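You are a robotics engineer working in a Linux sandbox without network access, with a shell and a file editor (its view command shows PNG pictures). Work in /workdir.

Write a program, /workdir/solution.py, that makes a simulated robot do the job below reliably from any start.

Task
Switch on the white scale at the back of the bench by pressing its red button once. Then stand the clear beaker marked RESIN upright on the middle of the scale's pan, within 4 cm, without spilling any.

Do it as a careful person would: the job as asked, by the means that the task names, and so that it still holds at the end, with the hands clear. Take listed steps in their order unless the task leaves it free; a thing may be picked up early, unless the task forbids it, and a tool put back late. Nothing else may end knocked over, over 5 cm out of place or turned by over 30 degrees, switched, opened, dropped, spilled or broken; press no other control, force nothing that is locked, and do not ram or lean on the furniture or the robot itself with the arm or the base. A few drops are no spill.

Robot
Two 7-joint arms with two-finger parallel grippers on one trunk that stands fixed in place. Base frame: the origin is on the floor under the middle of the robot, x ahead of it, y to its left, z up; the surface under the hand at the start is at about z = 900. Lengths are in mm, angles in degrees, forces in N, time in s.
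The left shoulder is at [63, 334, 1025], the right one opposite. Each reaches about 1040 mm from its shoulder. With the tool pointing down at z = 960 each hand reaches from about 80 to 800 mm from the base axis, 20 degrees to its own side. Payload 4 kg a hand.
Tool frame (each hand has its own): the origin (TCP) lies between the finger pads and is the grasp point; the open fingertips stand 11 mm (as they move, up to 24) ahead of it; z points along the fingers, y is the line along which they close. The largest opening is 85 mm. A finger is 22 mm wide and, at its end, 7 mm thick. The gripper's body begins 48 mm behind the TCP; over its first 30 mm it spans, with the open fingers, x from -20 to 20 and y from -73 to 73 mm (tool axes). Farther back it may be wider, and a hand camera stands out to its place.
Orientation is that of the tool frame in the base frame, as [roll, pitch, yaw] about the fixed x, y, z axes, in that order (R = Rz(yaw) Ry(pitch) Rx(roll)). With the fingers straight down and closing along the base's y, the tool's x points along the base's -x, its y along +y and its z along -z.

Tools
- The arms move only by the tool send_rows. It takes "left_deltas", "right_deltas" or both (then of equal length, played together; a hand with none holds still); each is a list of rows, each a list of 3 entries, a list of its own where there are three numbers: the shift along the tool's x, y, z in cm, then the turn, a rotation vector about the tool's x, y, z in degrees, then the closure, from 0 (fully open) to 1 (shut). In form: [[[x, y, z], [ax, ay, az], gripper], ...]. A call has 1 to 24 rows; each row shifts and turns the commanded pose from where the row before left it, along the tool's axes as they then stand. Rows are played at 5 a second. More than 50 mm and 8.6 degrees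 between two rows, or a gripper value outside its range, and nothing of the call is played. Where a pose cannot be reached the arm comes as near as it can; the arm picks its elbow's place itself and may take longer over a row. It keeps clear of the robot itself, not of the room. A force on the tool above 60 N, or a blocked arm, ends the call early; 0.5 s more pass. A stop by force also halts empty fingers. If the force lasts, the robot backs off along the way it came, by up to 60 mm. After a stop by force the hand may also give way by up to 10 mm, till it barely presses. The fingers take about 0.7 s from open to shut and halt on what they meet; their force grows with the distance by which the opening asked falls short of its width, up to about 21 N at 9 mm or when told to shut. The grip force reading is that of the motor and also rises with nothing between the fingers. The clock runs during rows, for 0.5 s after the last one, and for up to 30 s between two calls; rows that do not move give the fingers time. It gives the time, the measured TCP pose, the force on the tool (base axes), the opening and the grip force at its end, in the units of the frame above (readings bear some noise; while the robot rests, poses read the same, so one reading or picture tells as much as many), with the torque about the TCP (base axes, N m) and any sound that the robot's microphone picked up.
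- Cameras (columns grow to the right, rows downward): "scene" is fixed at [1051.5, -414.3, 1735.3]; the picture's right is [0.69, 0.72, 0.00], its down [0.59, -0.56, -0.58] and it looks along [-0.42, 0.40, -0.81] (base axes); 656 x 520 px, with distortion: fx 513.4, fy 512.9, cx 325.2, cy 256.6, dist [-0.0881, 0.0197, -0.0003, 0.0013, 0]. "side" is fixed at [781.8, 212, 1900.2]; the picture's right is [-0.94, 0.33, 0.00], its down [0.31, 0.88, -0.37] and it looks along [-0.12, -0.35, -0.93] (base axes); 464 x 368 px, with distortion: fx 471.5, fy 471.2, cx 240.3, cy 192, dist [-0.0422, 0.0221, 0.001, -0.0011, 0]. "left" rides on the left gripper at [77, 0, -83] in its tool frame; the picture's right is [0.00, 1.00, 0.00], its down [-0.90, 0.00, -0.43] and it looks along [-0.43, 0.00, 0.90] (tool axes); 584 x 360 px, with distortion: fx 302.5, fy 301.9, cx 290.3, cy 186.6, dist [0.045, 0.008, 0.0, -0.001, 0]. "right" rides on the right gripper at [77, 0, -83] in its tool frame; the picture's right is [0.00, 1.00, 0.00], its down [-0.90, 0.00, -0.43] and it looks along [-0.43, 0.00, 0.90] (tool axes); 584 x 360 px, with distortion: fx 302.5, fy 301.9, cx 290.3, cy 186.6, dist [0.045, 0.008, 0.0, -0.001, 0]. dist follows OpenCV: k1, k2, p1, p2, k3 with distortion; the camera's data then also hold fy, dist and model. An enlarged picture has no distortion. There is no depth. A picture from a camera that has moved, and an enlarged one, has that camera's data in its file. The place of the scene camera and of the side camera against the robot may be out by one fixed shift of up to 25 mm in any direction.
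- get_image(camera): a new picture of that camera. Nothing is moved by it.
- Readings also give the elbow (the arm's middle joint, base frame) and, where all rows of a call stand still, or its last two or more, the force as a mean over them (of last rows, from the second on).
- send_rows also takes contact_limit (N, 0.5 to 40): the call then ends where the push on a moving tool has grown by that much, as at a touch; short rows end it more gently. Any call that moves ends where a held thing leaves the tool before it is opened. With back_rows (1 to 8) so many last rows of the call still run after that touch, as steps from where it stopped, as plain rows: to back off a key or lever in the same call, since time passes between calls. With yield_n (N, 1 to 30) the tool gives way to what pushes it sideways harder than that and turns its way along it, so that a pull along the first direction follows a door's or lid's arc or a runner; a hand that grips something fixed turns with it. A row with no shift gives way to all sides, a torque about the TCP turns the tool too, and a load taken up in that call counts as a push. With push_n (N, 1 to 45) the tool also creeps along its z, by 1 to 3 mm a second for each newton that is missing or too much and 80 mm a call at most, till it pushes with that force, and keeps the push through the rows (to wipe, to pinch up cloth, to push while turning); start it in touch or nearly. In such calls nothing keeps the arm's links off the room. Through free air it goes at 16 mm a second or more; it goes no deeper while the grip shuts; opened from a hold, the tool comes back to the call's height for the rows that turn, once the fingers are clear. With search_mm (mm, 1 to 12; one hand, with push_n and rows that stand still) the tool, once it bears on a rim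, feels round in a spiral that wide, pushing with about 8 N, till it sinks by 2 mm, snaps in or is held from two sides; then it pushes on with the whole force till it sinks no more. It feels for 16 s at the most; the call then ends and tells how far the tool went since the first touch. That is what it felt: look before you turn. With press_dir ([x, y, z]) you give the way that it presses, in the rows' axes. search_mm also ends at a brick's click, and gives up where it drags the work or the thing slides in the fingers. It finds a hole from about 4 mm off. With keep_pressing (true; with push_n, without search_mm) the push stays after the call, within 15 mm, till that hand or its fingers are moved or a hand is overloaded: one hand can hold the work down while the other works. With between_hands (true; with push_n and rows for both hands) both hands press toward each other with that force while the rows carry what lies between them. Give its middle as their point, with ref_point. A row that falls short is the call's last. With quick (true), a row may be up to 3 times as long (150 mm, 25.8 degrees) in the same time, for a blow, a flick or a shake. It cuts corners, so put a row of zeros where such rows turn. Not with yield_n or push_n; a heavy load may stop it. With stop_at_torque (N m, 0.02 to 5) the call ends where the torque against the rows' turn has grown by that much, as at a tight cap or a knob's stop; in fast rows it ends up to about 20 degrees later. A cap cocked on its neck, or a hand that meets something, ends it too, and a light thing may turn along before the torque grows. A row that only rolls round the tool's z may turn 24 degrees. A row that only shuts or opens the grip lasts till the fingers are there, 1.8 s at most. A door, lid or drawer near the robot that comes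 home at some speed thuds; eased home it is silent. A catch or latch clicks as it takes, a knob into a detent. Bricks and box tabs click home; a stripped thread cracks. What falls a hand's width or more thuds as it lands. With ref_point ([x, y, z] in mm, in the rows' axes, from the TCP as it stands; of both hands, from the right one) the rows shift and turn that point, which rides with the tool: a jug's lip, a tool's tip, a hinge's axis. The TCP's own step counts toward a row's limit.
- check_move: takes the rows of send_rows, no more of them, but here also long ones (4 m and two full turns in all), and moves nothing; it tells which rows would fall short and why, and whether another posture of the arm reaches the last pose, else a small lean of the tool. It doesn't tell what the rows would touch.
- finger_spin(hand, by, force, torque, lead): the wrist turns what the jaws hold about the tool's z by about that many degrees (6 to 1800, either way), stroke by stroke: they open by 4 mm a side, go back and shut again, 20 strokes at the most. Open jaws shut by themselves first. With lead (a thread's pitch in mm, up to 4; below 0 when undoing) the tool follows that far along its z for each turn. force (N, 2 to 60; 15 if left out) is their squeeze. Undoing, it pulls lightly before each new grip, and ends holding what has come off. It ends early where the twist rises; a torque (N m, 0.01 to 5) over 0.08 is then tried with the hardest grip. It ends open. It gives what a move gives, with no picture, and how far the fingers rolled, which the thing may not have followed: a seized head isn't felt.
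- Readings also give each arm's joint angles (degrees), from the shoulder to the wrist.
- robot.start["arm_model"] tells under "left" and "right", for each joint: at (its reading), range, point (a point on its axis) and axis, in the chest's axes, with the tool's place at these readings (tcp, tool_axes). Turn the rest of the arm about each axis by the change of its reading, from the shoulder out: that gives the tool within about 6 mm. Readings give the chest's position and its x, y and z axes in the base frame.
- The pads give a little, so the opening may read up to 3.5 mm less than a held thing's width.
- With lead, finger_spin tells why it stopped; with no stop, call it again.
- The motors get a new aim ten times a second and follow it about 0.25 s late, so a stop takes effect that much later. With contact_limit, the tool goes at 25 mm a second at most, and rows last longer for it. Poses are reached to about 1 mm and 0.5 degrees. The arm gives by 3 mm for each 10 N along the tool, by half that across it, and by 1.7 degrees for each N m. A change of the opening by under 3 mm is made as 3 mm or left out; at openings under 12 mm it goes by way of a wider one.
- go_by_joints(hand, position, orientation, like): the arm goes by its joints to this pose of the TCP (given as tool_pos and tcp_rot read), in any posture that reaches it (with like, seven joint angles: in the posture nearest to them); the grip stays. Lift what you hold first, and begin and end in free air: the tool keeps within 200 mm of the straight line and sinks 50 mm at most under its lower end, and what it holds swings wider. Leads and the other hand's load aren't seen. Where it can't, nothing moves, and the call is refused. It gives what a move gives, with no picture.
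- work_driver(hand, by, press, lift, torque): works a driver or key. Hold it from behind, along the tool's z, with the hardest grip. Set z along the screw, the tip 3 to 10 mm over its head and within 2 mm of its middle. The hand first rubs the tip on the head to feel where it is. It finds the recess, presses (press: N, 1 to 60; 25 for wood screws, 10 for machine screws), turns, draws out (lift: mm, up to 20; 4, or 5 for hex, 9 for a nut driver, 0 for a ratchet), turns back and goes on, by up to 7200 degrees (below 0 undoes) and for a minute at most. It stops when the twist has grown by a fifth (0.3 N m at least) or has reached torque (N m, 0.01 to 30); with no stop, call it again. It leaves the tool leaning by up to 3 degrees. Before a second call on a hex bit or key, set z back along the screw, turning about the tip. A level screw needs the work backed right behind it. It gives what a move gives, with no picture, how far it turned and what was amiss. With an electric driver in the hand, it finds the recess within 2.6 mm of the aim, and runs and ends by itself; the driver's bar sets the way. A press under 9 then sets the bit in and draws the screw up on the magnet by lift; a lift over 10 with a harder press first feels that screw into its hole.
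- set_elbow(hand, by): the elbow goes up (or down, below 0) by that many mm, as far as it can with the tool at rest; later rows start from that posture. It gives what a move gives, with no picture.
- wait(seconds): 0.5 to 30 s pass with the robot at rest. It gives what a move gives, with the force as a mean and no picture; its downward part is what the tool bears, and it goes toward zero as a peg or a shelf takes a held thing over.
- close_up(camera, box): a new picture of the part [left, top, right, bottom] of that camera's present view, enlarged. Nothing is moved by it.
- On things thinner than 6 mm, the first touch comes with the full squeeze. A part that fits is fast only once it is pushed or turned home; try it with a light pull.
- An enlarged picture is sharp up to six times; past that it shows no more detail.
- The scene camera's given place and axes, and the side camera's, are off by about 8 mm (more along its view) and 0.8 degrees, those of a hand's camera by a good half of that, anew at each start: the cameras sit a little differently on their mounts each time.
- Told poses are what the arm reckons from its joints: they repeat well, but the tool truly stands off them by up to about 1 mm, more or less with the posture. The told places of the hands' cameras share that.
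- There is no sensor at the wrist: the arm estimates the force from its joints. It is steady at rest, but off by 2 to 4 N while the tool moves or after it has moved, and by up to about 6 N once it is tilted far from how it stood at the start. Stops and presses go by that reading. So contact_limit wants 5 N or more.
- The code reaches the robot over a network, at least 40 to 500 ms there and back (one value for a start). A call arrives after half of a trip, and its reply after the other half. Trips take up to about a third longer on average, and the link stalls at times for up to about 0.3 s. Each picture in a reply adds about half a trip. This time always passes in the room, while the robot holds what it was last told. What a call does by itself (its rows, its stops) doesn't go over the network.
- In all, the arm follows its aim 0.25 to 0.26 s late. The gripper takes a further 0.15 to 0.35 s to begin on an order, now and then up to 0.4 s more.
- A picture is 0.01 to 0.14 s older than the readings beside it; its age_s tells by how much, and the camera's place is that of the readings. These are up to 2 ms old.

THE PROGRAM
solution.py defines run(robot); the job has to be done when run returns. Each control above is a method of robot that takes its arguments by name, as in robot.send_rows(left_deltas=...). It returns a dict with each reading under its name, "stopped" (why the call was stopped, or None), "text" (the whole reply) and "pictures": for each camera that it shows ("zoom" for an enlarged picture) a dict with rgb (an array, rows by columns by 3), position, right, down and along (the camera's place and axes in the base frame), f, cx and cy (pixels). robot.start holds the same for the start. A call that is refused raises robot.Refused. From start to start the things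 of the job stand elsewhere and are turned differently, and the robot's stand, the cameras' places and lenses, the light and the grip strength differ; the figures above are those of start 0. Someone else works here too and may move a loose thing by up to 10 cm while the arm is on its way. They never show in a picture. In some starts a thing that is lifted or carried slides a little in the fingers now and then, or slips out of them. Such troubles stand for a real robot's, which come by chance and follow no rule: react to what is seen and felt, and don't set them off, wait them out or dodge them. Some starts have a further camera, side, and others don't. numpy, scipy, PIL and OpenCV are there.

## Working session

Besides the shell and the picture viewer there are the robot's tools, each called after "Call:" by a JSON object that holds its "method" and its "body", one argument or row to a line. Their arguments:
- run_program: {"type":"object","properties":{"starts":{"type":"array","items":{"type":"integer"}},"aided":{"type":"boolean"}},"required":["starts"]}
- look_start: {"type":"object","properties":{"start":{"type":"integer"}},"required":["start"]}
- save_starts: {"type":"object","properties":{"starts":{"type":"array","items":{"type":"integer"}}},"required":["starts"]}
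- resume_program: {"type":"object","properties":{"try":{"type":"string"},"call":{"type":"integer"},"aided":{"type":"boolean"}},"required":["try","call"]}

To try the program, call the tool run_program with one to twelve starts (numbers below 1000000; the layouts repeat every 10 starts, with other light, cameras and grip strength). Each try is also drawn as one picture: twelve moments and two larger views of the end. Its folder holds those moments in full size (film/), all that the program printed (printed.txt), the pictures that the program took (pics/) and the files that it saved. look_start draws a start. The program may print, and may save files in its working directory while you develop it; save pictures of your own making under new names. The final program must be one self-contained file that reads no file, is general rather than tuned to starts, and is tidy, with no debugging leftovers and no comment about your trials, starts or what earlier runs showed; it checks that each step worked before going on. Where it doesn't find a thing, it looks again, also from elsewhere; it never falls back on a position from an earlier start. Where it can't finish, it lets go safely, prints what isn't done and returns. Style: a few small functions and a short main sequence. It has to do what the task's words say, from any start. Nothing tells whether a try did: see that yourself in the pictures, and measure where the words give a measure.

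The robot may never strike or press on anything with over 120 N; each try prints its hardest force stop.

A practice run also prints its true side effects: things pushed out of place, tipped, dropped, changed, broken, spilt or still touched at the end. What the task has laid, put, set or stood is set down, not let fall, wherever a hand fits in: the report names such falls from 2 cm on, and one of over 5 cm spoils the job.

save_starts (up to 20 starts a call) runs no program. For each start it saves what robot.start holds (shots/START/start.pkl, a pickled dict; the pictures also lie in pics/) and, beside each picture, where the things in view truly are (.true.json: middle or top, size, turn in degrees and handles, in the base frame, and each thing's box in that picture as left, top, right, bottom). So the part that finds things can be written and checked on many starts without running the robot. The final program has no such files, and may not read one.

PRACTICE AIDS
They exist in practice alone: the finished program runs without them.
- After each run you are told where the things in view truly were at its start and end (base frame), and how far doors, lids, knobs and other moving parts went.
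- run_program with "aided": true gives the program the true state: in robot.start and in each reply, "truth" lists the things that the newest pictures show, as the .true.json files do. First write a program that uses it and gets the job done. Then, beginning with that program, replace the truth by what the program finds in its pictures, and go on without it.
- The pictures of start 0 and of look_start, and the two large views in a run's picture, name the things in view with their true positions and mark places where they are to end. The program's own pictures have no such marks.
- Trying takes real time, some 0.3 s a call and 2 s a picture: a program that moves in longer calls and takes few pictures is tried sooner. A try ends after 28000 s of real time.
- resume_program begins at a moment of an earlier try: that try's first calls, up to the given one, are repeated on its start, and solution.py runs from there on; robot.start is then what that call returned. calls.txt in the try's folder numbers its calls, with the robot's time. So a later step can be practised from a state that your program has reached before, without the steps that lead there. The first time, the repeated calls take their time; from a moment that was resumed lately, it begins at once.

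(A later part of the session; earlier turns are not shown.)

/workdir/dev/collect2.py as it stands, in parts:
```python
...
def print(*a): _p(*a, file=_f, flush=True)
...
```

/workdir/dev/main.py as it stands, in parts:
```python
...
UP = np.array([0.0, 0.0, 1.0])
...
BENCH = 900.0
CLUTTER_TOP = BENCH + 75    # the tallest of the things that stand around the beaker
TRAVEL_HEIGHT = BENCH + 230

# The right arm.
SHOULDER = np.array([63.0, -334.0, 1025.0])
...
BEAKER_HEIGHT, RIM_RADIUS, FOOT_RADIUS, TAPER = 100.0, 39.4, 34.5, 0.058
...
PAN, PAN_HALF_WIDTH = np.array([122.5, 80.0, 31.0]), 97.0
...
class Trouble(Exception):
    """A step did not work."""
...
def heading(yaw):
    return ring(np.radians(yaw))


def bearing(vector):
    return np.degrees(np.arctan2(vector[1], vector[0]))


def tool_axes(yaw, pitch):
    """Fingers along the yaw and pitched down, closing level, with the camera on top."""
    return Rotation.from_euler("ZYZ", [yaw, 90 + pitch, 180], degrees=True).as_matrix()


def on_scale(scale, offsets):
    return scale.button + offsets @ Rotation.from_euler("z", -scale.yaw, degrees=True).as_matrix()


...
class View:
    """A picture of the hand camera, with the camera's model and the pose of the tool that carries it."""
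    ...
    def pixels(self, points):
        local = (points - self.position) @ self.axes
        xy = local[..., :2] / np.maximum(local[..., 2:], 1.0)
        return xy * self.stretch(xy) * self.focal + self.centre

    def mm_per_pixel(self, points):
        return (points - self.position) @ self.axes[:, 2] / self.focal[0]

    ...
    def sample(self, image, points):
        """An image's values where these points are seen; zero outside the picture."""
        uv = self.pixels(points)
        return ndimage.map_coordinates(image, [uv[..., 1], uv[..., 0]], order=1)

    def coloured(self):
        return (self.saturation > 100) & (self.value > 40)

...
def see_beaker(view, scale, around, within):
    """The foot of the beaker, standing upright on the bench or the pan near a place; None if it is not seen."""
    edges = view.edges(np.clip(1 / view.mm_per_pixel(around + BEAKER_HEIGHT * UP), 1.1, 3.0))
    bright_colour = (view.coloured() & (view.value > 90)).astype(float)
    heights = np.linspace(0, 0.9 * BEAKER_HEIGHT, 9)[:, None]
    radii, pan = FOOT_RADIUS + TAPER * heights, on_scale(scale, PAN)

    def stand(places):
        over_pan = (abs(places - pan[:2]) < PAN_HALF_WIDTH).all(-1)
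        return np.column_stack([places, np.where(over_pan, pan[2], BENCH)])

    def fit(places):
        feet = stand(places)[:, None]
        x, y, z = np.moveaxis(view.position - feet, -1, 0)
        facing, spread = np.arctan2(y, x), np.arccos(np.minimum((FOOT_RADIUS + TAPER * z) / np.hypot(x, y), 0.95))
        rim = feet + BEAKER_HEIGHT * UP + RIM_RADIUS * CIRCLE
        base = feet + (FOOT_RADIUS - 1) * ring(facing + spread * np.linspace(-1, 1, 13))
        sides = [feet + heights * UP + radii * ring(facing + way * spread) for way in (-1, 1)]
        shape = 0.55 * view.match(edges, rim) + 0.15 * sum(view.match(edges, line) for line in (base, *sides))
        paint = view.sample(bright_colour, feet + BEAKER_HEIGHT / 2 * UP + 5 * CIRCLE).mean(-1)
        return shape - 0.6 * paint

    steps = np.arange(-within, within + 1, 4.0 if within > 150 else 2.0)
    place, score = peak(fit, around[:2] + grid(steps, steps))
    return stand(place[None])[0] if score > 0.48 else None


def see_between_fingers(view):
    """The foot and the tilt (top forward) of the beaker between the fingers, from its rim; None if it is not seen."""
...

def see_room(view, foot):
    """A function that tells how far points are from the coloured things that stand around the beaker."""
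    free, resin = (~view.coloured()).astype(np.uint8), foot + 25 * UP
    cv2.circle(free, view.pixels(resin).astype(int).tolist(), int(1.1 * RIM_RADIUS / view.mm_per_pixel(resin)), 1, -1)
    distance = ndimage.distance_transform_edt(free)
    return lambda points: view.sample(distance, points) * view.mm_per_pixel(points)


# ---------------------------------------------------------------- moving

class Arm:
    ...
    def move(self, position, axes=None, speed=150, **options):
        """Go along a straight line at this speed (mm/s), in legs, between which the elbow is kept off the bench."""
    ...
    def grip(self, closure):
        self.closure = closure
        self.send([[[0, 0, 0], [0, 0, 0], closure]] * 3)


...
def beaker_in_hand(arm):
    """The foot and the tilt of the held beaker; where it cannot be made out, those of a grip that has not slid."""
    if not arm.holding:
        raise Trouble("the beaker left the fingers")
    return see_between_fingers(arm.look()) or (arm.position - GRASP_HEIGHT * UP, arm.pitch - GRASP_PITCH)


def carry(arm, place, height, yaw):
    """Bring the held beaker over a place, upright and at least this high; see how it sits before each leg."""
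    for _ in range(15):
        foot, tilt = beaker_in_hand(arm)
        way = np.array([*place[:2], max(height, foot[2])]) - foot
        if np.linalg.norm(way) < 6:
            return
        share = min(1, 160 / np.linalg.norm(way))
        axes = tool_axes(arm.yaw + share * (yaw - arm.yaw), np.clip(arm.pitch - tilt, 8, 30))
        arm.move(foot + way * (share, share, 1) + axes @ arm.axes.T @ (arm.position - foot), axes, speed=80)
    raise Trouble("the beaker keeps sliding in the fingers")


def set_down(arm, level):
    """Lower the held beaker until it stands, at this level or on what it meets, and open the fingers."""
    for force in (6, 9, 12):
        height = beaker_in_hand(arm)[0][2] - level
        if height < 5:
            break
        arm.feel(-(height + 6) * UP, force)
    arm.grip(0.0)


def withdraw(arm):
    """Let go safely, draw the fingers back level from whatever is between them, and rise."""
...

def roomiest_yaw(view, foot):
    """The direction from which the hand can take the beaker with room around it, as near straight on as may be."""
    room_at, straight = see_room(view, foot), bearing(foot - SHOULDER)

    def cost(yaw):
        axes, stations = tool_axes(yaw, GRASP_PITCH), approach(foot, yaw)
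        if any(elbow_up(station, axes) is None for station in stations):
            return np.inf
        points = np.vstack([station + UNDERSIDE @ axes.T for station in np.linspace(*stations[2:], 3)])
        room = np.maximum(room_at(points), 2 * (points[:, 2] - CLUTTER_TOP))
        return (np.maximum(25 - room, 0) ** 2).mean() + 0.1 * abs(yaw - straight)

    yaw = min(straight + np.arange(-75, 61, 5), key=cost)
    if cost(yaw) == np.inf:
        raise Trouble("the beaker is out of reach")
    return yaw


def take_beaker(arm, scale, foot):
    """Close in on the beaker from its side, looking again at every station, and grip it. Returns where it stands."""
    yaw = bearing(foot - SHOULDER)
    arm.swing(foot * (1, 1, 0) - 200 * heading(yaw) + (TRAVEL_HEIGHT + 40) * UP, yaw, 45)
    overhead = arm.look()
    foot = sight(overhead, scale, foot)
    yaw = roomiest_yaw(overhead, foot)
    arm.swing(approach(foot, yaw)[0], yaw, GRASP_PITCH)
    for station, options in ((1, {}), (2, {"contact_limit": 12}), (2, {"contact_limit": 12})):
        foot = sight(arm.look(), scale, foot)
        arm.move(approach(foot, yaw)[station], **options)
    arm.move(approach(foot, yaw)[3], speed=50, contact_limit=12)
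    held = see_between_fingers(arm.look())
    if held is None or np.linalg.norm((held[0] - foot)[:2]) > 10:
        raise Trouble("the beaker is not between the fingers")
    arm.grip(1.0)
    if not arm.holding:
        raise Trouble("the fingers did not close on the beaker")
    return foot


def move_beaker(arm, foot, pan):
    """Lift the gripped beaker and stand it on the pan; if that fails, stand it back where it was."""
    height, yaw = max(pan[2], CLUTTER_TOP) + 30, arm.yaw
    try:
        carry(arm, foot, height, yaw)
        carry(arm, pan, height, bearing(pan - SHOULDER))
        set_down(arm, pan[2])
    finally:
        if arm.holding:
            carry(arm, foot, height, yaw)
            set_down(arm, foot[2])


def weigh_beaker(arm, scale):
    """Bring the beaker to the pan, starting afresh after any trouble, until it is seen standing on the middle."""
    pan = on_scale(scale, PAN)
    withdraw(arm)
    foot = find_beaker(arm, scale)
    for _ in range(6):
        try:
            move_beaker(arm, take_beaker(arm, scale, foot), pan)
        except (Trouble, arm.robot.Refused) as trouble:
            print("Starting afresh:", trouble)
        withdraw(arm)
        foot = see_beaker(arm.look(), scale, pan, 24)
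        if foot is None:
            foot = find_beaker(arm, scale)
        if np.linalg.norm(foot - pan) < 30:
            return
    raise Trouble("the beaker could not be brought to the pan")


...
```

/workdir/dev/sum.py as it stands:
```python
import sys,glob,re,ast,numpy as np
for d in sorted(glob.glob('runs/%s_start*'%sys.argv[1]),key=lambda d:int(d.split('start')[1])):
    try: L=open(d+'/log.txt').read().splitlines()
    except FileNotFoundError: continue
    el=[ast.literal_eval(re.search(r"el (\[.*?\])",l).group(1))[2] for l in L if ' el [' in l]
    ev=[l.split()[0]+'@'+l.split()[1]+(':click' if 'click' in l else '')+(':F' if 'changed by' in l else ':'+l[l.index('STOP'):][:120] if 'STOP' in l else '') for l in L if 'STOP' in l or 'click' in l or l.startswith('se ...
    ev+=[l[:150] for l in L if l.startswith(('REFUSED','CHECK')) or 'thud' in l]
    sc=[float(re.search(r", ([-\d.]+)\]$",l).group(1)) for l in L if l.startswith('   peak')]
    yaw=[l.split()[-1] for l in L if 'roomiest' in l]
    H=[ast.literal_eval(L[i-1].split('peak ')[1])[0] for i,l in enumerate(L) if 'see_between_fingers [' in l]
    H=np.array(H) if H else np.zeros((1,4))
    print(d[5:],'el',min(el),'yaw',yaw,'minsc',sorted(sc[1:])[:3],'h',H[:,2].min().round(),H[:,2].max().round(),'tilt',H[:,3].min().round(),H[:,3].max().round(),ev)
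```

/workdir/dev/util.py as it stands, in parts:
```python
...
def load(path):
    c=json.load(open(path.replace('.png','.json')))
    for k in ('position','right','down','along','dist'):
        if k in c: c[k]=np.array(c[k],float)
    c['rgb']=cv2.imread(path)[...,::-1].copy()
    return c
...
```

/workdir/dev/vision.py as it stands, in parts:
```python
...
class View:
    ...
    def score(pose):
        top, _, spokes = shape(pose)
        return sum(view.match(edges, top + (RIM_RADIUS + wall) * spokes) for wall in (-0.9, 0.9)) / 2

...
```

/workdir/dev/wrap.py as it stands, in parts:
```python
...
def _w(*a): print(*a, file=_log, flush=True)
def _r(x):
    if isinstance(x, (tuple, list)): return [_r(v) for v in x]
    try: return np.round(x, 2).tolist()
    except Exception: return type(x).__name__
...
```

```bash
cd /workdir && cat > dev/t13.py <<'E'
import sys; sys.path.insert(0,'dev')
import pickle,glob,main as M
from main import *
from multiprocessing import Pool
pk=M.peak
def job(d):
    R=[]
    for e in pickle.load(open(d+'/shots.pkl','rb')):
        if e['caller']!='beaker_in_hand' or 'resin cup' not in e['truth']: continue
        v=View(e['pic'],*e['pose'],e['err']); c=e['truth']['resin cup']; row=[]
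        f=np.cross(-v.tool_axes[:,1],UP); true_ahead=(np.array(c['centre'])-v.tool)@f
        for w in (0,0.001,0.003,0.008):
            got=[]
            def peak(score,cands):
                o=pk(lambda p:score(p)-w*(p[:,0]-4)**2,cands); got.append(o); return o
            M.peak=peak
            r=see_between_fingers(v); foot,t=r
            ce=foot+50*(UP*np.cos(np.radians(t))+f*np.sin(np.radians(t)))-c['centre']
            row.append([ce@f,ce[2],abs(t)-c['tilt'],got[0][1],got[0][0][0],true_ahead])
        R.append(row)
    return R
with Pool(4) as p: R=np.array(sum(p.map(job,sorted(glob.glob('runs/00[78]_start*')+glob.glob('runs/011_start*'))),[]))
np.set_printoptions(precision=2,suppress=True)
for k in range(4): print(len(R),R[:,k].mean(0),R[:,k].std(0),R[:,k].min(0),R[:,k].max(0))
E
nproc; time python dev/t13.py
python - <<'E'
import glob,re,collections,numpy as np
D=collections.defaultdict(list)
for f in glob.glob('runs/00[789]_start*/log.txt')+glob.glob('runs/010_start*/log.txt'):
    L=open(f).read().splitlines()
    for a,b,c in zip(L,L[1:],L[2:]+['']):
        if a.startswith('PIC') and b.startswith('   peak') and 'between' not in c: D[a.split()[2]].append(float(re.search(r", ([-\d.]+)\]$",b).group(1)))
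for k,v in D.items(): print(k,len(v),sorted(v)[:6])
E
```

```text
2
132 [-0.06 -0.16  0.3   0.74  3.83  3.89] [1.23 1.02 1.42 0.07 1.34 1.46] [-2.26 -2.57 -2.76  0.58  0.45  0.91] [3.27 1.7  4.1  0.93 6.46 7.64]
132 [-0.08 -0.12  0.22  0.74  3.82  3.89] [1.15 0.94 1.27 0.06 1.11 1.46] [-2.59 -2.48 -2.89  0.58  1.28  0.91] [3.26 1.65 3.71 0.93 5.95 7.64]
132 [-0.07 -0.14  0.19  0.73  3.85  3.89] [1.12 0.9  1.17 0.06 0.86 1.46] [-2.67 -2.41 -2.26  0.58  2.01  0.91] [3.45 1.63 3.36 0.93 5.53 7.64]
132 [-0.06 -0.11  0.17  0.73  3.86  3.89] [1.16 0.83 1.06 0.06 0.56 1.46] [-3.   -1.93 -1.91  0.58  2.49  0.91] [3.32 1.64 2.89 0.93 5.12 7.64]
find_scale 24 [0.37, 0.38, 0.39, 0.39, 0.39, 0.39]
find_beaker 24 [0.62, 0.72, 0.73, 0.73, 0.74, 0.75]
take_beaker 96 [0.68, 0.7, 0.71, 0.71, 0.72, 0.73]
weigh_beaker 24 [0.74, 0.76, 0.76, 0.76, 0.77, 0.77]
real	7m0.683s
user	11m17.379s
sys	1m29.004s
```

```bash
cd /workdir && python - <<'E'
s=open('dev/main.py').read()
old=s[s.index("def carry"):s.index("def set_down")]
new='''def carry(arm, place, yaw):
    """Lift the held beaker clear and bring it over a place, upright; see how it sits before each leg."""
    for _ in range(15):
        foot, tilt = beaker_in_hand(arm)
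        way, rise = (place - foot) * (1, 1, 0), max(CARRY_HEIGHT - foot[2], 0)
        pitch = np.clip(arm.pitch - 0.75 * tilt, 8, 30) if abs(tilt) > 6 else arm.pitch
        if np.linalg.norm(way) < 10 and abs(pitch - arm.pitch) < 3:
            return
        share = 0 if rise > 12 else 160 / max(np.linalg.norm(way), 160)
        axes = tool_axes(arm.yaw + share * (yaw - arm.yaw), pitch)
        arm.move(foot + share * way + rise * UP + axes @ arm.axes.T @ (arm.position - foot), axes, speed=80)
    raise Trouble("the beaker keeps sliding in the fingers")


'''
s=s.replace(old,new)
old=s[s.index("def move_beaker"):s.index("def weigh_beaker")]
new='''def move_beaker(arm, foot, pan):
    """Stand the gripped beaker on the pan; if that fails, stand it back where it was."""
    yaw = arm.yaw
    try:
        carry(arm, pan, bearing(pan - SHOULDER))
        set_down(arm, pan[2])
    finally:
        if arm.holding:
            carry(arm, foot, yaw)
            set_down(arm, foot[2])


'''
s=s.replace(old,new)
s=s.replace("TRAVEL_HEIGHT = BENCH + 230\n","CARRY_HEIGHT = BENCH + 110  # of the beaker's foot: clear of those things and of the pan\nTRAVEL_HEIGHT = BENCH + 230  # of the empty hand\n")
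s=s.replace("CLUTTER_TOP = BENCH + 75    # the","CLUTTER_TOP = BENCH + 75  # the")
s=s.replace("if score > 0.48 else None","if score > 0.57 else None")
open('dev/main.py','w').write(s)
E
cat > dev/faultA.py <<'E'

import os as _os
_rng = np.random.default_rng(int.from_bytes(_os.urandom(4), 'little'))
_tb_orig, _n = take_beaker, [0]
def _free(p, T):
    for t in T:
        c = np.array(t.get('centre', t.get('top'))[:2]); d = p[:2] - c
        if t['name'] == 'resin cup': continue
        if 'bin' in t['name']:
            if abs(d[0]) < 135 and abs(d[1]) < 110: return False
        elif 'pan' in t['name']:
            if abs(d[0]) < 185 and abs(d[1]) < 165: return False
        elif 'brake' in t['name']:
            if np.linalg.norm(d) < 135: return False
        elif 'tester' in t['name']:
            if np.linalg.norm(d) < 130: return False
        elif np.linalg.norm(d) < 85: return False
    return p[0] > 300
def take_beaker(arm, scale, foot):
    _n[0] += 1
    if _n[0] == 1:
        f = _tb_orig(arm, scale, foot)
        T = list(arm.robot.start['truth']) + [t for s in _shots for t in s['truth'].values()]
        while True:
            p = f + _rng.uniform(60, 100) * heading(_rng.uniform(0, 360))
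            if _free(p, T): break
        _w('RELOCATE', _r(p)); print('relocate', p.round())
        carry(arm, p, arm.yaw); set_down(arm, BENCH); withdraw(arm)
        return _tb_orig(arm, scale, f)
    return _tb_orig(arm, scale, foot)
E
cat dev/main.py dev/wrap.py dev/faultA.py > solution.py
```

```text
(no output)
```

Call:
{"method": "run_program", "body": {
  "starts": [50,52,53,54,56,58],
  "aided": true
}}

```text
start 50: the program ran to its end; ended at 148 s after 94 calls; force stops 0; side effects: none; picture: runs/012_start50/film.png
truly, at the start (base frame, mm): parts scale power button middle [833.0, -120.0, 942.0], slid to -0.0 (shut 0.0, open 4.0); resin cup middle [668.0, 64.0, 950.0], turned 17.0 degrees; parts scale pan top [955.0, -40.0, 973.0], turned -90.0 degrees; brake disc middle [580.0, -223.0, 902.0], turned -90.0 degrees; yellow valve spring retainer middle [580.0, 320.0, 955.0], slid to -0.0 (shut 0.0, open 16.0); valve spring middle [580.0, 320.0, 917.0], turned 90.0 degrees; finished parts bin middle [650.0, -53.0, 937.0], turned -90.0 degrees; blue valve spring retainer middle [655.0, 320.0, 955.0], slid to -0.0 (shut 0.0, open 16.0); valve spring middle [655.0, 320.0, 917.0], turned 90.0 degrees
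truly, at the end (base frame, mm): parts scale power button middle [833.0, -120.0, 942.0], slid to -0.0 (shut 0.0, open 4.0); resin cup middle [956.0, -41.0, 1023.0], turned 54.0 degrees; parts scale pan top [955.0, -40.0, 973.0], turned -90.0 degrees; parts scale tare button middle [833.0, -80.0, 942.0], slid to -0.0 (shut 0.0, open 4.0); finished parts bin middle [650.0, -53.0, 937.0], turned -90.0 degrees; centre nut middle [790.0, -340.0, 1004.0], turned 90.0 degrees; spring tester lever middle [911.0, 238.0, 1291.0], turned to -0.0 degrees (shut 0.0, open 70.0); spring tester ram middle [935.0, 300.0, 1157.0], slid to -0.0 (shut 0.0, open 75.0); brake disc middle [580.0, -223.0, 902.0], turned -90.0 degrees; spring tester zero button middle [843.0, 260.0, 924.0], slid to -0.0 (shut 0.0, open 4.0); red valve spring retainer middle [730.0, 320.0, 955.0], slid to -0.0 (shut 0.0, open 16.0)
truly, parts that move: parts scale power button slides from 0 (shut) to 4 (open) mm: -0 at the start, -0 to 3.7 on the way, -0 at the end; yellow valve spring retainer slides from 0 (shut) to 16 (open) mm: -0 at the start, -0 to -0 on the way, -0 at the end; blue valve spring retainer slides from 0 (shut) to 16 (open) mm: -0 at the start, -0 to -0 on the way, -0 at the end; parts scale tare button slides from 0 (shut) to 4 (open) mm: -0 at the start, -0 to -0 on the way, -0 at the end; spring tester zero button slides from 0 (shut) to 4 (open) mm: -0 at the start, -0 to -0 on the way, -0 at the end; red valve spring retainer slides from 0 (shut) to 16 (open) mm: -0 at the start, -0 to -0 on the way, -0 at the end; red hub bearing slides from 0 (shut) to 14 (open) mm: 0 at the start, 0 to 0 on the way, 0 at the end; spring tester lever turns from 0 (shut) to 70 (open) degrees: -0 at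 the start, -0 to -0 on the way, -0 at the end
relocate [735.  79. 900.]
Starting afresh: the beaker is no longer where it was seen
Done: the scale is on and the beaker stands on the middle of its pan.

start 52: the program ran to its end; ended at 159 s after 100 calls; force stops 0; side effects: none; picture: runs/012_start52/film.png
truly, at the start (base frame, mm): parts scale power button middle [783.0, -120.0, 942.0], slid to -0.0 (shut 0.0, open 4.0); resin cup middle [324.0, 300.0, 950.0], turned 127.0 degrees; parts scale pan top [905.0, -40.0, 973.0], turned -90.0 degrees; finished parts bin middle [561.0, -150.0, 937.0], turned -90.0 degrees; brake disc middle [491.0, -320.0, 902.0], turned -90.0 degrees; yellow valve spring retainer middle [530.0, 320.0, 955.0], slid to -0.0 (shut 0.0, open 16.0); valve spring middle [530.0, 320.0, 917.0], turned 90.0 degrees; blue valve spring retainer middle [605.0, 320.0, 955.0], slid to -0.0 (shut 0.0, open 16.0); valve spring middle [605.0, 320.0, 917.0], turned 90.0 degrees; red valve spring retainer middle [680.0, 320.0, 955.0], slid to -0.0 (shut 0.0, open 16.0); red hub bearing middle [580.0, 430.0, 934.0], slid to 0.0 (shut 0.0, open 14.0)
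truly, at the end (base frame, mm): parts scale power button middle [783.0, -120.0, 942.0], slid to -0.0 (shut 0.0, open 4.0); resin cup middle [911.0, -41.0, 1023.0], turned 87.0 degrees; parts scale pan top [905.0, -40.0, 973.0], turned -90.0 degrees; parts scale tare button middle [783.0, -80.0, 942.0], slid to -0.0 (shut 0.0, open 4.0); centre nut middle [740.0, -340.0, 1004.0], turned 90.0 degrees; finished parts bin middle [561.0, -150.0, 937.0], turned -90.0 degrees; spring tester lever middle [861.0, 238.0, 1291.0], turned to -0.0 degrees (shut 0.0, open 70.0); spring tester ram middle [885.0, 300.0, 1157.0], slid to -0.0 (shut 0.0, open 75.0); spring tester zero button middle [793.0, 260.0, 924.0], slid to -0.0 (shut 0.0, open 4.0); screwdriver middle [300.0, 850.0, 912.0], turned -80.0 degrees; gold hub bearing middle [540.0, 550.0, 934.0], slid to 0.0 (shut 0.0, open 14.0)
truly, parts that move: parts scale power button slides from 0 (shut) to 4 (open) mm: -0 at the start, -0 to 4 on the way, -0 at the end; yellow valve spring retainer slides from 0 (shut) to 16 (open) mm: -0 at the start, -0 to -0 on the way, -0 at the end; blue valve spring retainer slides from 0 (shut) to 16 (open) mm: -0 at the start, -0 to -0 on the way, -0 at the end; red valve spring retainer slides from 0 (shut) to 16 (open) mm: -0 at the start, -0 to -0 on the way, -0 at the end; red hub bearing slides from 0 (shut) to 14 (open) mm: 0 at the start, 0 to 0 on the way, 0 at the end; gold hub bearing slides from 0 (shut) to 14 (open) mm: 0 at the start, 0 to 0 on the way, 0 at the end; parts scale tare button slides from 0 (shut) to 4 (open) mm: -0 at the start, -0 to -0 on the way, -0 at the end; spring tester zero button slides from 0 (shut) to 4 (open) mm: -0 at the start, -0 to -0 on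 the way, -0 at the end
relocate [376. 249. 900.]
Starting afresh: the beaker is no longer where it was seen
Done: the scale is on and the beaker stands on the middle of its pan.

start 53: the program ran to its end; ended at 144 s after 97 calls; force stops 0; side effects: none; picture: runs/012_start53/film.png
truly, at the start (base frame, mm): parts scale power button middle [833.0, -170.0, 942.0], slid to -0.0 (shut 0.0, open 4.0); resin cup middle [675.0, 7.0, 950.0], turned 106.0 degrees; parts scale pan top [955.0, -90.0, 973.0], turned -90.0 degrees; finished parts bin middle [575.0, -200.0, 937.0], turned -90.0 degrees; brake disc middle [505.0, -370.0, 902.0], turned -90.0 degrees; yellow valve spring retainer middle [580.0, 270.0, 955.0], slid to -0.0 (shut 0.0, open 16.0); valve spring middle [580.0, 270.0, 917.0], turned 90.0 degrees; blue valve spring retainer middle [655.0, 270.0, 955.0], slid to -0.0 (shut 0.0, open 16.0); valve spring middle [655.0, 270.0, 917.0], turned 90.0 degrees; centre nut middle [790.0, -390.0, 1004.0], turned 90.0 degrees
truly, at the end (base frame, mm): parts scale power button middle [833.0, -170.0, 942.0], slid to -0.0 (shut 0.0, open 4.0); resin cup middle [957.0, -88.0, 1023.0], turned 90.0 degrees; parts scale pan top [955.0, -90.0, 973.0], turned -90.0 degrees; parts scale tare button middle [833.0, -130.0, 942.0], slid to -0.0 (shut 0.0, open 4.0); centre nut middle [790.0, -390.0, 1004.0], turned 90.0 degrees; spring tester lever middle [911.0, 188.0, 1291.0], turned to -0.0 degrees (shut 0.0, open 70.0); finished parts bin middle [575.0, -200.0, 937.0], turned -90.0 degrees; spring tester ram middle [935.0, 250.0, 1157.0], slid to -0.0 (shut 0.0, open 75.0); spring tester zero button middle [843.0, 210.0, 924.0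], slid to -0.0 (shut 0.0, open 4.0); screwdriver middle [350.0, 800.0, 912.0], turned -80.0 degrees; red valve spring retainer middle [730.0, 270.0, 955.0], slid to -0.0 (shut 0.0, open 16.0)
truly, parts that move: parts scale power button slides from 0 (shut) to 4 (open) mm: -0 at the start, -0 to 4 on the way, -0 at the end; yellow valve spring retainer slides from 0 (shut) to 16 (open) mm: -0 at the start, -0 to -0 on the way, -0 at the end; blue valve spring retainer slides from 0 (shut) to 16 (open) mm: -0 at the start, -0 to -0 on the way, -0 at the end; parts scale tare button slides from 0 (shut) to 4 (open) mm: -0 at the start, -0 to -0 on the way, -0 at the end; spring tester zero button slides from 0 (shut) to 4 (open) mm: -0 at the start, -0 to -0 on the way, -0 at the end; red valve spring retainer slides from 0 (shut) to 16 (open) mm: -0 at the start, -0 to -0 on the way, -0 at the end; spring tester lever turns from 0 (shut) to 70 (open) degrees: -0 at the start, -0 to -0 on the way, -0 at the end; red hub bearing slides from 0 (shut) to 14 (open) mm: 0 at the start, 0 to 0 on the way, 0 at the end
relocate [613.  28. 900.]
Starting afresh: the beaker is no longer where it was seen
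Done: the scale is on and the beaker stands on the middle of its pan.

start 54: the program ran to its end; ended at 160 s after 101 calls; force stops 0; side effects: none; picture: runs/012_start54/film.png
truly, at the start (base frame, mm): parts scale power button middle [832.0, -70.0, 942.0], slid to -0.0 (shut 0.0, open 4.0); resin cup middle [655.0, 264.0, 950.0], turned -140.0 degrees; parts scale pan top [955.0, 10.0, 973.0], turned -90.0 degrees; brake disc middle [580.0, -145.0, 902.0], turned -90.0 degrees; finished parts bin middle [650.0, 25.0, 937.0], turned -90.0 degrees; brake disc middle [590.0, -445.0, 902.0], turned -90.0 degrees; yellow valve spring retainer middle [580.0, 370.0, 955.0], slid to -0.0 (shut 0.0, open 16.0); centre nut middle [790.0, -290.0, 1004.0], turned 90.0 degrees; valve spring middle [580.0, 370.0, 917.0], turned 90.0 degrees
truly, at the end (base frame, mm): parts scale power button middle [832.0, -70.0, 942.0], slid to -0.0 (shut 0.0, open 4.0); resin cup middle [957.0, 8.0, 1023.0], turned -134.0 degrees; parts scale pan top [955.0, 10.0, 973.0], turned -90.0 degrees; parts scale tare button middle [832.0, -30.0, 942.0], slid to -0.0 (shut 0.0, open 4.0); finished parts bin middle [650.0, 25.0, 937.0], turned -90.0 degrees; centre nut middle [790.0, -290.0, 1004.0], turned 90.0 degrees; spring tester lever middle [911.0, 288.0, 1291.0], turned to -0.0 degrees (shut 0.0, open 70.0); brake disc middle [580.0, -145.0, 902.0], turned -90.0 degrees; spring tester ram middle [935.0, 350.0, 1157.0], slid to -0.0 (shut 0.0, open 75.0); spring tester zero button middle [843.0, 310.0, 924.0], slid to -0.0 (shut 0.0, open 4.0)
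truly, parts that move: parts scale power button slides from 0 (shut) to 4 (open) mm: -0 at the start, -0 to 3.6 on the way, -0 at the end; yellow valve spring retainer slides from 0 (shut) to 16 (open) mm: -0 at the start, -0 to -0 on the way, -0 at the end; parts scale tare button slides from 0 (shut) to 4 (open) mm: -0 at the start, -0 to -0 on the way, -0 at the end; spring tester zero button slides from 0 (shut) to 4 (open) mm: -0 at the start, -0 to -0 on the way, -0 at the end; red valve spring retainer slides from 0 (shut) to 16 (open) mm: -0 at the start, -0 to -0 on the way, -0 at the end; blue valve spring retainer slides from 0 (shut) to 16 (open) mm: -0 at the start, -0 to -0 on the way, -0 at the end; red hub bearing slides from 0 (shut) to 14 (open) mm: 0 at the start, 0 to 0 on the way, 0 at the end; spring tester lever turns from 0 (shut) to 70 (open) degrees: -0 at the start, -0 to -0 on the way, -0 at the end
relocate [640. 205. 900.]
Starting afresh: the beaker is no longer where it was seen
Done: the scale is on and the beaker stands on the middle of its pan.

start 56: the program ran to its end; ended at 158 s after 103 calls; force stops 0; side effects: none; picture: runs/012_start56/film.png
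truly, at the start (base frame, mm): parts scale power button middle [732.0, -170.0, 942.0], slid to -0.0 (shut 0.0, open 4.0); resin cup middle [416.0, 366.0, 950.0], turned -1.0 degrees; parts scale pan top [855.0, -90.0, 973.0], turned -90.0 degrees; brake disc middle [480.0, -261.0, 902.0], turned -90.0 degrees; yellow valve spring retainer middle [480.0, 270.0, 955.0], slid to -0.0 (shut 0.0, open 16.0); valve spring middle [480.0, 270.0, 917.0], turned 90.0 degrees; finished parts bin middle [550.0, -91.0, 937.0], turned -90.0 degrees; blue valve spring retainer middle [555.0, 270.0, 955.0], slid to -0.0 (shut 0.0, open 16.0); valve spring middle [555.0, 270.0, 917.0], turned 90.0 degrees; centre nut middle [690.0, -390.0, 1004.0], turned 90.0 degrees; red valve spring retainer middle [630.0, 270.0, 955.0], slid to -0.0 (shut 0.0, open 16.0); red hub bearing middle [530.0, 380.0, 934.0], slid to 0.0 (shut 0.0, open 14.0); wheel hub middle [530.0, 380.0, 914.0], turned 90.0 degrees; valve spring middle [630.0, 270.0, 917.0], turned 90.0 degrees; parts scale tare button middle [732.0, -130.0, 942.0], slid to -0.0 (shut 0.0, open 4.0); brake disc middle [490.0, -561.0, 902.0], turned -90.0 degrees
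truly, at the end (base frame, mm): resin cup middle [855.0, -92.0, 1023.0], turned -51.0 degrees; parts scale pan top [855.0, -90.0, 973.0], turned -90.0 degrees; finished parts bin middle [550.0, -91.0, 937.0], turned -90.0 degrees; centre nut middle [690.0, -390.0, 1004.0], turned 90.0 degrees; spring tester lever middle [811.0, 188.0, 1291.0], turned to -0.0 degrees (shut 0.0, open 70.0); brake disc middle [480.0, -261.0, 902.0], turned -90.0 degrees; spring tester ram middle [835.0, 250.0, 1157.0], slid to -0.0 (shut 0.0, open 75.0); spring tester zero button middle [743.0, 210.0, 924.0], slid to -0.0 (shut 0.0, open 4.0); gold hub bearing middle [490.0, 500.0, 934.0], slid to 0.0 (shut 0.0, open 14.0); red valve spring retainer middle [630.0, 270.0, 955.0], slid to -0.0 (shut 0.0, open 16.0); wheel hub middle [490.0, 500.0, 914.0], turned 90.0 degrees
truly, parts that move: parts scale power button slides from 0 (shut) to 4 (open) mm: -0 at the start, -0 to 3.8 on the way, -0 at the end; yellow valve spring retainer slides from 0 (shut) to 16 (open) mm: -0 at the start, -0 to -0 on the way, -0 at the end; blue valve spring retainer slides from 0 (shut) to 16 (open) mm: -0 at the start, -0 to -0 on the way, -0 at the end; red valve spring retainer slides from 0 (shut) to 16 (open) mm: -0 at the start, -0 to -0 on the way, -0 at the end; red hub bearing slides from 0 (shut) to 14 (open) mm: 0 at the start, 0 to 0 on the way, 0 at the end; parts scale tare button slides from 0 (shut) to 4 (open) mm: -0 at the start, -0 to -0 on the way, -0 at the end; gold hub bearing slides from 0 (shut) to 14 (open) mm: 0 at the start, 0 to 0 on the way, 0 at the end; spring tester zero button slides from 0 (shut) to 4 (open) mm: -0 at the start, -0 to -0 on the way, -0 at the end
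relocate [357. 341. 900.]
Starting afresh: the beaker is no longer where it was seen
Done: the scale is on and the beaker stands on the middle of its pan.

start 58: the program ran to its end; ended at 144 s after 96 calls; force stops 0; side effects: none; picture: runs/012_start58/film.png
truly, at the start (base frame, mm): parts scale power button middle [783.0, -120.0, 942.0], slid to -0.0 (shut 0.0, open 4.0); resin cup middle [592.0, 218.0, 950.0], turned 161.0 degrees; parts scale pan top [905.0, -40.0, 973.0], turned -90.0 degrees; finished parts bin middle [600.0, -117.0, 937.0], turned -90.0 degrees; brake disc middle [530.0, -287.0, 902.0], turned -90.0 degrees; yellow valve spring retainer middle [530.0, 320.0, 955.0], slid to -0.0 (shut 0.0, open 16.0); valve spring middle [530.0, 320.0, 917.0], turned 90.0 degrees; blue valve spring retainer middle [605.0, 320.0, 955.0], slid to -0.0 (shut 0.0, open 16.0); valve spring middle [605.0, 320.0, 917.0], turned 90.0 degrees
truly, at the end (base frame, mm): parts scale power button middle [783.0, -120.0, 942.0], slid to -0.0 (shut 0.0, open 4.0); resin cup middle [906.0, -41.0, 1023.0], turned 138.0 degrees; parts scale pan top [905.0, -40.0, 973.0], turned -90.0 degrees; parts scale tare button middle [783.0, -80.0, 942.0], slid to -0.0 (shut 0.0, open 4.0); finished parts bin middle [600.0, -117.0, 937.0], turned -90.0 degrees; centre nut middle [740.0, -340.0, 1004.0], turned 90.0 degrees; spring tester lever middle [861.0, 238.0, 1291.0], turned to -0.0 degrees (shut 0.0, open 70.0); spring tester ram middle [885.0, 300.0, 1157.0], slid to -0.0 (shut 0.0, open 75.0); spring tester zero button middle [793.0, 260.0, 924.0], slid to -0.0 (shut 0.0, open 4.0); screwdriver middle [300.0, 850.0, 912.0], turned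 -80.0 degrees; brake disc middle [530.0, -287.0, 902.0], turned -90.0 degrees; gold hub bearing middle [540.0, 550.0, 934.0], slid to 0.0 (shut 0.0, open 14.0)
truly, parts that move: parts scale power button slides from 0 (shut) to 4 (open) mm: -0 at the start, -0 to 3.7 on the way, -0 at the end; yellow valve spring retainer slides from 0 (shut) to 16 (open) mm: -0 at the start, -0 to -0 on the way, -0 at the end; blue valve spring retainer slides from 0 (shut) to 16 (open) mm: -0 at the start, -0 to -0 on the way, -0 at the end; gold hub bearing slides from 0 (shut) to 14 (open) mm: 0 at the start, 0 to 0 on the way, 0 at the end; parts scale tare button slides from 0 (shut) to 4 (open) mm: -0 at the start, -0 to -0 on the way, -0 at the end; spring tester zero button slides from 0 (shut) to 4 (open) mm: -0 at the start, -0 to -0 on the way, -0 at the end; red valve spring retainer slides from 0 (shut) to 16 (open) mm: -0 at the start, -0 to -0 on the way, -0 at the end; red hub bearing slides from 0 (shut) to 14 (open) mm: 0 at the start, 0 to 0 on the way, 0 at the end
relocate [593. 129. 900.]
Starting afresh: the beaker is no longer where it was seen
Done: the scale is on and the beaker stands on the middle of its pan.
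```

```bash
cd /workdir && python dev/sum.py 012
```

```text
012_start50 el 1152.9 yaw ['-31.67', '-18.59'] minsc [0.01, 0.4, 0.58] h 49.0 51.0 tilt -2.0 2.0 ['send_rows@25.3:click:F', 'send_rows@83.7:F', 'send_rows@141.6:F']
012_start52 el 1288.0 yaw ['67.34', '61.54'] minsc [0.0, 0.18, 0.58] h 41.0 50.0 tilt -4.0 3.0 ['send_rows@26.1:click:F', 'send_rows@84.4:F']
012_start53 el 1261.0 yaw ['24.42', '33.78'] minsc [0.01, 0.15, 0.57] h 48.0 53.0 tilt -1.0 3.0 ['send_rows@25.5:click:F', 'send_rows@137.2:F']
012_start54 el 1211.0 yaw ['45.39', '18.12'] minsc [0.01, 0.19, 0.65] h 36.0 52.0 tilt -3.0 2.0 ['send_rows@26.3:click:F', 'send_rows@88.2:F', 'send_rows@153.1:F']
012_start56 el 1314.9 yaw ['48.37', '66.51'] minsc [0.0, 0.09, 0.63] h 46.0 48.0 tilt -2.0 2.0 ['send_rows@26.6:click:F', 'send_rows@81.8:F']
012_start58 el 1292.1 yaw ['46.14', '41.27'] minsc [0.0, 0.2, 0.66] h 48.0 49.0 tilt -1.0 4.0 ['send_rows@25.3:click:F', 'send_rows@80.4:F', 'send_rows@137.8:F']
```

```bash
cd /workdir && grep -h -B1 -A1 -E ", 0\.5[0-9]\]$" runs/012_start*/log.txt | cut -c1-90 | head -12; python - <<'E'
s=open('dev/main.py').read()
old=s[s.index("def see_room"):s.index("# ---------------------------------------------------------------- moving")]
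new='''def see_room(view, scale, foot):
    """A function that tells how far points are from the scale and from the coloured things around the beaker."""
    free, resin = (~view.coloured()).astype(np.uint8), foot + 25 * UP
    cv2.circle(free, view.pixels(resin).astype(int).tolist(), int(1.1 * RIM_RADIUS / view.mm_per_pixel(resin)), 1, -1)
    distance = ndimage.distance_transform_edt(free)

    def room_at(points):
        from_scale = abs(points - on_scale(scale, PAN))[:, :2].max(-1) - PAN[0]
        return np.minimum(view.sample(distance, points) * view.mm_per_pixel(points), from_scale)

    return room_at


'''
s=s.replace(old,new).replace("def roomiest_yaw(view, foot)","def roomiest_yaw(view, scale, foot)").replace("see_room(view, foot), b","see_room(view, scale, foot), b").replace("roomiest_yaw(overhead, foot)","roomiest_yaw(overhead, scale, foot)")
open('dev/main.py','w').write(s)
E
cat > dev/faultB.py <<'E'

_mb, _n = move_beaker, [0]
def move_beaker(arm, foot, pan):
    _n[0] += 1
    if _n[0] == 1:
        arm.move(arm.position + 8 * UP); arm.grip(0.0); arm.move(arm.position + 75 * UP); arm.grip(1.0)
    if _n[0] == 2:
        pan = pan + np.array([(-45, 25, 0), (10, -50, 0), (35, 30, 0)][int(foot[0] // 40) % 3])
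    _mb(arm, foot, pan)
E
cat dev/main.py dev/wrap.py dev/faultB.py > solution.py
```

```text
PIC 11 beaker_in_hand ([736.0, 77.0, 1060.0], 0)
   peak [[3.3, 0.7, 50.51, 2.05], 0.58]
   see_between_fingers [[733.27, 79.99, 1010.24], 2.05]
PIC 12 beaker_in_hand ([736.0, 77.0, 1060.0], 0)
   peak [[3.12, 0.52, 50.7, 2.11], 0.58]
   see_between_fingers [[732.98, 79.96, 1010.43], 2.11]
--
PIC 23 beaker_in_hand ([376.0, 248.0, 1052.0], 1)
   peak [[2.18, -0.28, 41.14, 0.0], 0.58]
   see_between_fingers [[376.88, 247.78, 1001.64], 0.0]
--
PIC 29 beaker_in_hand ([911.0, -40.0, 1024.0], 1)
```

Call:
{"method": "run_program", "body": {
  "starts": [61,65,67,69],
  "aided": true
}}

```text
start 61: the program ran to its end; ended at 207 s after 153 calls; force stops 0; side effects: none; picture: runs/013_start61/film.png
truly, at the start (base frame, mm): parts scale power button middle [833.0, -70.0, 942.0], slid to -0.0 (shut 0.0, open 4.0); resin cup middle [452.0, 184.0, 950.0], turned -37.0 degrees; parts scale pan top [955.0, 10.0, 973.0], turned -90.0 degrees; brake disc middle [503.0, -270.0, 902.0], turned -90.0 degrees; finished parts bin middle [573.0, -100.0, 937.0], turned -90.0 degrees; yellow valve spring retainer middle [580.0, 370.0, 955.0], slid to -0.0 (shut 0.0, open 16.0); valve spring middle [580.0, 370.0, 917.0], turned 90.0 degrees
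truly, at the end (base frame, mm): parts scale power button middle [833.0, -70.0, 942.0], slid to -0.0 (shut 0.0, open 4.0); resin cup middle [955.0, 6.0, 1023.0], turned -62.0 degrees; parts scale pan top [955.0, 10.0, 973.0], turned -90.0 degrees; parts scale tare button middle [833.0, -30.0, 942.0], slid to -0.0 (shut 0.0, open 4.0); centre nut middle [790.0, -290.0, 1004.0], turned 90.0 degrees; finished parts bin middle [573.0, -100.0, 937.0], turned -90.0 degrees; spring tester lever middle [911.0, 288.0, 1291.0], turned to -0.0 degrees (shut 0.0, open 70.0); spring tester ram middle [935.0, 350.0, 1157.0], slid to -0.0 (shut 0.0, open 75.0); spring tester zero button middle [843.0, 310.0, 924.0], slid to -0.0 (shut 0.0, open 4.0); screwdriver middle [350.0, 900.0, 912.0], turned -80.0 degrees
truly, parts that move: parts scale power button slides from 0 (shut) to 4 (open) mm: -0 at the start, -0 to 3.2 on the way, -0 at the end; yellow valve spring retainer slides from 0 (shut) to 16 (open) mm: -0 at the start, -0 to -0 on the way, -0 at the end; parts scale tare button slides from 0 (shut) to 4 (open) mm: -0 at the start, -0 to -0 on the way, -0 at the end; spring tester zero button slides from 0 (shut) to 4 (open) mm: -0 at the start, -0 to -0 on the way, -0 at the end; red valve spring retainer slides from 0 (shut) to 16 (open) mm: -0 at the start, -0 to -0 on the way, -0 at the end; blue valve spring retainer slides from 0 (shut) to 16 (open) mm: -0 at the start, -0 to -0 on the way, -0 at the end; red hub bearing slides from 0 (shut) to 14 (open) mm: 0 at the start, 0 to 0 on the way, 0 at the end; gold hub bearing slides from 0 (shut) to 14 (open) mm: 0 at the start, 0 to 0 on the way, 0 at the end
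Starting afresh: the beaker left the fingers
Starting afresh: the hand did not arrive
Done: the scale is on and the beaker stands on the middle of its pan.

start 65: the program ran to its end; ended at 191 s after 127 calls; force stops 0; side effects: none; picture: runs/013_start65/film.png
truly, at the start (base frame, mm): parts scale power button middle [732.0, -120.0, 942.0], slid to -0.0 (shut 0.0, open 4.0); resin cup middle [460.0, 173.0, 950.0], turned -91.0 degrees; parts scale pan top [855.0, -40.0, 973.0], turned -90.0 degrees; yellow valve spring retainer middle [480.0, 320.0, 955.0], slid to -0.0 (shut 0.0, open 16.0); finished parts bin middle [487.0, -150.0, 937.0], turned -90.0 degrees; valve spring middle [480.0, 320.0, 917.0], turned 90.0 degrees; blue valve spring retainer middle [555.0, 320.0, 955.0], slid to -0.0 (shut 0.0, open 16.0); brake disc middle [417.0, -320.0, 902.0], turned -90.0 degrees; valve spring middle [555.0, 320.0, 917.0], turned 90.0 degrees; red valve spring retainer middle [630.0, 320.0, 955.0], slid to -0.0 (shut 0.0, open 16.0); valve spring middle [630.0, 320.0, 917.0], turned 90.0 degrees; red hub bearing middle [530.0, 430.0, 934.0], slid to 0.0 (shut 0.0, open 14.0); wheel hub middle [530.0, 430.0, 914.0], turned 90.0 degrees; centre nut middle [690.0, -340.0, 1004.0], turned 90.0 degrees
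truly, at the end (base frame, mm): parts scale power button middle [732.0, -120.0, 942.0], slid to -0.0 (shut 0.0, open 4.0); resin cup middle [855.0, -42.0, 1023.0], turned -123.0 degrees; parts scale pan top [855.0, -40.0, 973.0], turned -90.0 degrees; parts scale tare button middle [732.0, -80.0, 942.0], slid to -0.0 (shut 0.0, open 4.0); centre nut middle [690.0, -340.0, 1004.0], turned 90.0 degrees; finished parts bin middle [487.0, -150.0, 937.0], turned -90.0 degrees; spring tester lever middle [811.0, 238.0, 1291.0], turned to -0.0 degrees (shut 0.0, open 70.0); spring tester ram middle [835.0, 300.0, 1157.0], slid to -0.0 (shut 0.0, open 75.0); spring tester zero button middle [743.0, 260.0, 924.0], slid to -0.0 (shut 0.0, open 4.0); screwdriver middle [250.0, 850.0, 912.0], turned -80.0 degrees; gold hub bearing middle [490.0, 550.0, 934.0], slid to 0.0 (shut 0.0, open 14.0); wheel hub middle [490.0, 550.0, 914.0], turned 90.0 degrees
truly, parts that move: parts scale power button slides from 0 (shut) to 4 (open) mm: -0 at the start, -0 to 3.9 on the way, -0 at the end; yellow valve spring retainer slides from 0 (shut) to 16 (open) mm: -0 at the start, -0 to -0 on the way, -0 at the end; blue valve spring retainer slides from 0 (shut) to 16 (open) mm: -0 at the start, -0 to -0 on the way, -0 at the end; red valve spring retainer slides from 0 (shut) to 16 (open) mm: -0 at the start, -0 to -0 on the way, -0 at the end; red hub bearing slides from 0 (shut) to 14 (open) mm: 0 at the start, 0 to 0 on the way, 0 at the end; gold hub bearing slides from 0 (shut) to 14 (open) mm: 0 at the start, 0 to 0 on the way, 0 at the end; parts scale tare button slides from 0 (shut) to 4 (open) mm: -0 at the start, -0 to -0 on the way, -0 at the end; spring tester zero button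 slides from 0 (shut) to 4 (open) mm: -0 at the start, -0 to -0 on the way, -0 at the end
Starting afresh: the beaker left the fingers
Done: the scale is on and the beaker stands on the middle of its pan.

start 67: the program ran to its end; ended at 182 s after 132 calls; force stops 0; side effects: none; picture: runs/013_start67/film.png
truly, at the start (base frame, mm): parts scale power button middle [782.0, -120.0, 942.0], slid to -0.0 (shut 0.0, open 4.0); resin cup middle [377.0, 239.0, 950.0], turned 121.0 degrees; parts scale pan top [905.0, -40.0, 973.0], turned -90.0 degrees; brake disc middle [530.0, -208.0, 902.0], turned -90.0 degrees; yellow valve spring retainer middle [530.0, 320.0, 955.0], slid to -0.0 (shut 0.0, open 16.0); finished parts bin middle [600.0, -38.0, 937.0], turned -90.0 degrees; valve spring middle [530.0, 320.0, 917.0], turned 90.0 degrees; blue valve spring retainer middle [605.0, 320.0, 955.0], slid to -0.0 (shut 0.0, open 16.0); valve spring middle [605.0, 320.0, 917.0], turned 90.0 degrees; red valve spring retainer middle [680.0, 320.0, 955.0], slid to -0.0 (shut 0.0, open 16.0); red hub bearing middle [580.0, 430.0, 934.0], slid to 0.0 (shut 0.0, open 14.0)
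truly, at the end (base frame, mm): parts scale power button middle [782.0, -120.0, 942.0], slid to -0.0 (shut 0.0, open 4.0); resin cup middle [908.0, -41.0, 1023.0], turned 71.0 degrees; parts scale pan top [905.0, -40.0, 973.0], turned -90.0 degrees; parts scale tare button middle [782.0, -80.0, 942.0], slid to -0.0 (shut 0.0, open 4.0); finished parts bin middle [600.0, -38.0, 937.0], turned -90.0 degrees; centre nut middle [740.0, -340.0, 1004.0], turned 90.0 degrees; spring tester lever middle [861.0, 238.0, 1291.0], turned to -0.0 degrees (shut 0.0, open 70.0); brake disc middle [530.0, -208.0, 902.0], turned -90.0 degrees; spring tester ram middle [885.0, 300.0, 1157.0], slid to -0.0 (shut 0.0, open 75.0); spring tester zero button middle [793.0, 260.0, 924.0], slid to -0.0 (shut 0.0, open 4.0); gold hub bearing middle [540.0, 550.0, 934.0], slid to 0.0 (shut 0.0, open 14.0)
truly, parts that move: parts scale power button slides from 0 (shut) to 4 (open) mm: -0 at the start, -0 to 4 on the way, -0 at the end; yellow valve spring retainer slides from 0 (shut) to 16 (open) mm: -0 at the start, -0 to -0 on the way, -0 at the end; blue valve spring retainer slides from 0 (shut) to 16 (open) mm: -0 at the start, -0 to -0 on the way, -0 at the end; red valve spring retainer slides from 0 (shut) to 16 (open) mm: -0 at the start, -0 to -0 on the way, -0 at the end; red hub bearing slides from 0 (shut) to 14 (open) mm: 0 at the start, 0 to 0 on the way, 0 at the end; gold hub bearing slides from 0 (shut) to 14 (open) mm: 0 at the start, 0 to 0 on the way, 0 at the end; parts scale tare button slides from 0 (shut) to 4 (open) mm: -0 at the start, -0 to -0 on the way, -0 at the end; spring tester zero button slides from 0 (shut) to 4 (open) mm: -0 at the start, -0 to -0 on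 the way, -0 at the end
Starting afresh: the beaker left the fingers
Done: the scale is on and the beaker stands on the middle of its pan.

start 69: the program ran to its end; ended at 238 s after 151 calls; force stops 0; side effects: none; picture: runs/013_start69/film.png
truly, at the start (base frame, mm): parts scale power button middle [832.0, -120.0, 942.0], slid to -0.0 (shut 0.0, open 4.0); resin cup middle [337.0, 250.0, 950.0], turned -23.0 degrees; parts scale pan top [955.0, -40.0, 973.0], turned -90.0 degrees; brake disc middle [580.0, -143.0, 902.0], turned -90.0 degrees; yellow valve spring retainer middle [580.0, 320.0, 955.0], slid to -0.0 (shut 0.0, open 16.0); valve spring middle [580.0, 320.0, 917.0], turned 90.0 degrees; finished parts bin middle [650.0, 27.0, 937.0], turned -90.0 degrees; blue valve spring retainer middle [655.0, 320.0, 955.0], slid to -0.0 (shut 0.0, open 16.0); valve spring middle [655.0, 320.0, 917.0], turned 90.0 degrees
truly, at the end (base frame, mm): parts scale power button middle [832.0, -120.0, 942.0], slid to -0.0 (shut 0.0, open 4.0); resin cup middle [994.0, -10.0, 1023.0], turned -69.0 degrees; parts scale pan top [955.0, -40.0, 973.0], turned -90.0 degrees; parts scale tare button middle [832.0, -80.0, 942.0], slid to -0.0 (shut 0.0, open 4.0); finished parts bin middle [650.0, 27.0, 937.0], turned -90.0 degrees; brake disc middle [580.0, -143.0, 902.0], turned -90.0 degrees; centre nut middle [790.0, -340.0, 1004.0], turned 90.0 degrees; spring tester lever middle [911.0, 238.0, 1291.0], turned to -0.0 degrees (shut 0.0, open 70.0); screwdriver middle [350.0, 850.0, 912.0], turned -80.0 degrees; spring tester ram middle [935.0, 300.0, 1157.0], slid to -0.0 (shut 0.0, open 75.0); spring tester zero button middle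 [843.0, 260.0, 924.0], slid to -0.0 (shut 0.0, open 4.0); red valve spring retainer middle [730.0, 320.0, 955.0], slid to -0.0 (shut 0.0, open 16.0); blue valve spring retainer middle [655.0, 320.0, 955.0], slid to -0.0 (shut 0.0, open 16.0)
truly, parts that move: parts scale power button slides from 0 (shut) to 4 (open) mm: -0 at the start, -0 to 4 on the way, -0 at the end; yellow valve spring retainer slides from 0 (shut) to 16 (open) mm: -0 at the start, -0 to -0 on the way, -0 at the end; blue valve spring retainer slides from 0 (shut) to 16 (open) mm: -0 at the start, -0 to -0 on the way, -0 at the end; parts scale tare button slides from 0 (shut) to 4 (open) mm: -0 at the start, -0 to -0 on the way, -0 at the end; spring tester zero button slides from 0 (shut) to 4 (open) mm: -0 at the start, -0 to -0 on the way, -0 at the end; red valve spring retainer slides from 0 (shut) to 16 (open) mm: -0 at the start, -0 to -0 on the way, -0 at the end; red hub bearing slides from 0 (shut) to 14 (open) mm: 0 at the start, 0 to 0 on the way, 0 at the end; gold hub bearing slides from 0 (shut) to 14 (open) mm: 0 at the start, 0 to 0 on the way, 0 at the end
Starting afresh: the beaker left the fingers
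Starting afresh: the beaker is no longer where it was seen
Starting afresh: the beaker is no longer where it was seen
Starting afresh: the beaker is no longer where it was seen
Starting afresh: the beaker is no longer where it was seen
Not done: the beaker is not on the pan (the beaker could not be brought to the pan).
```

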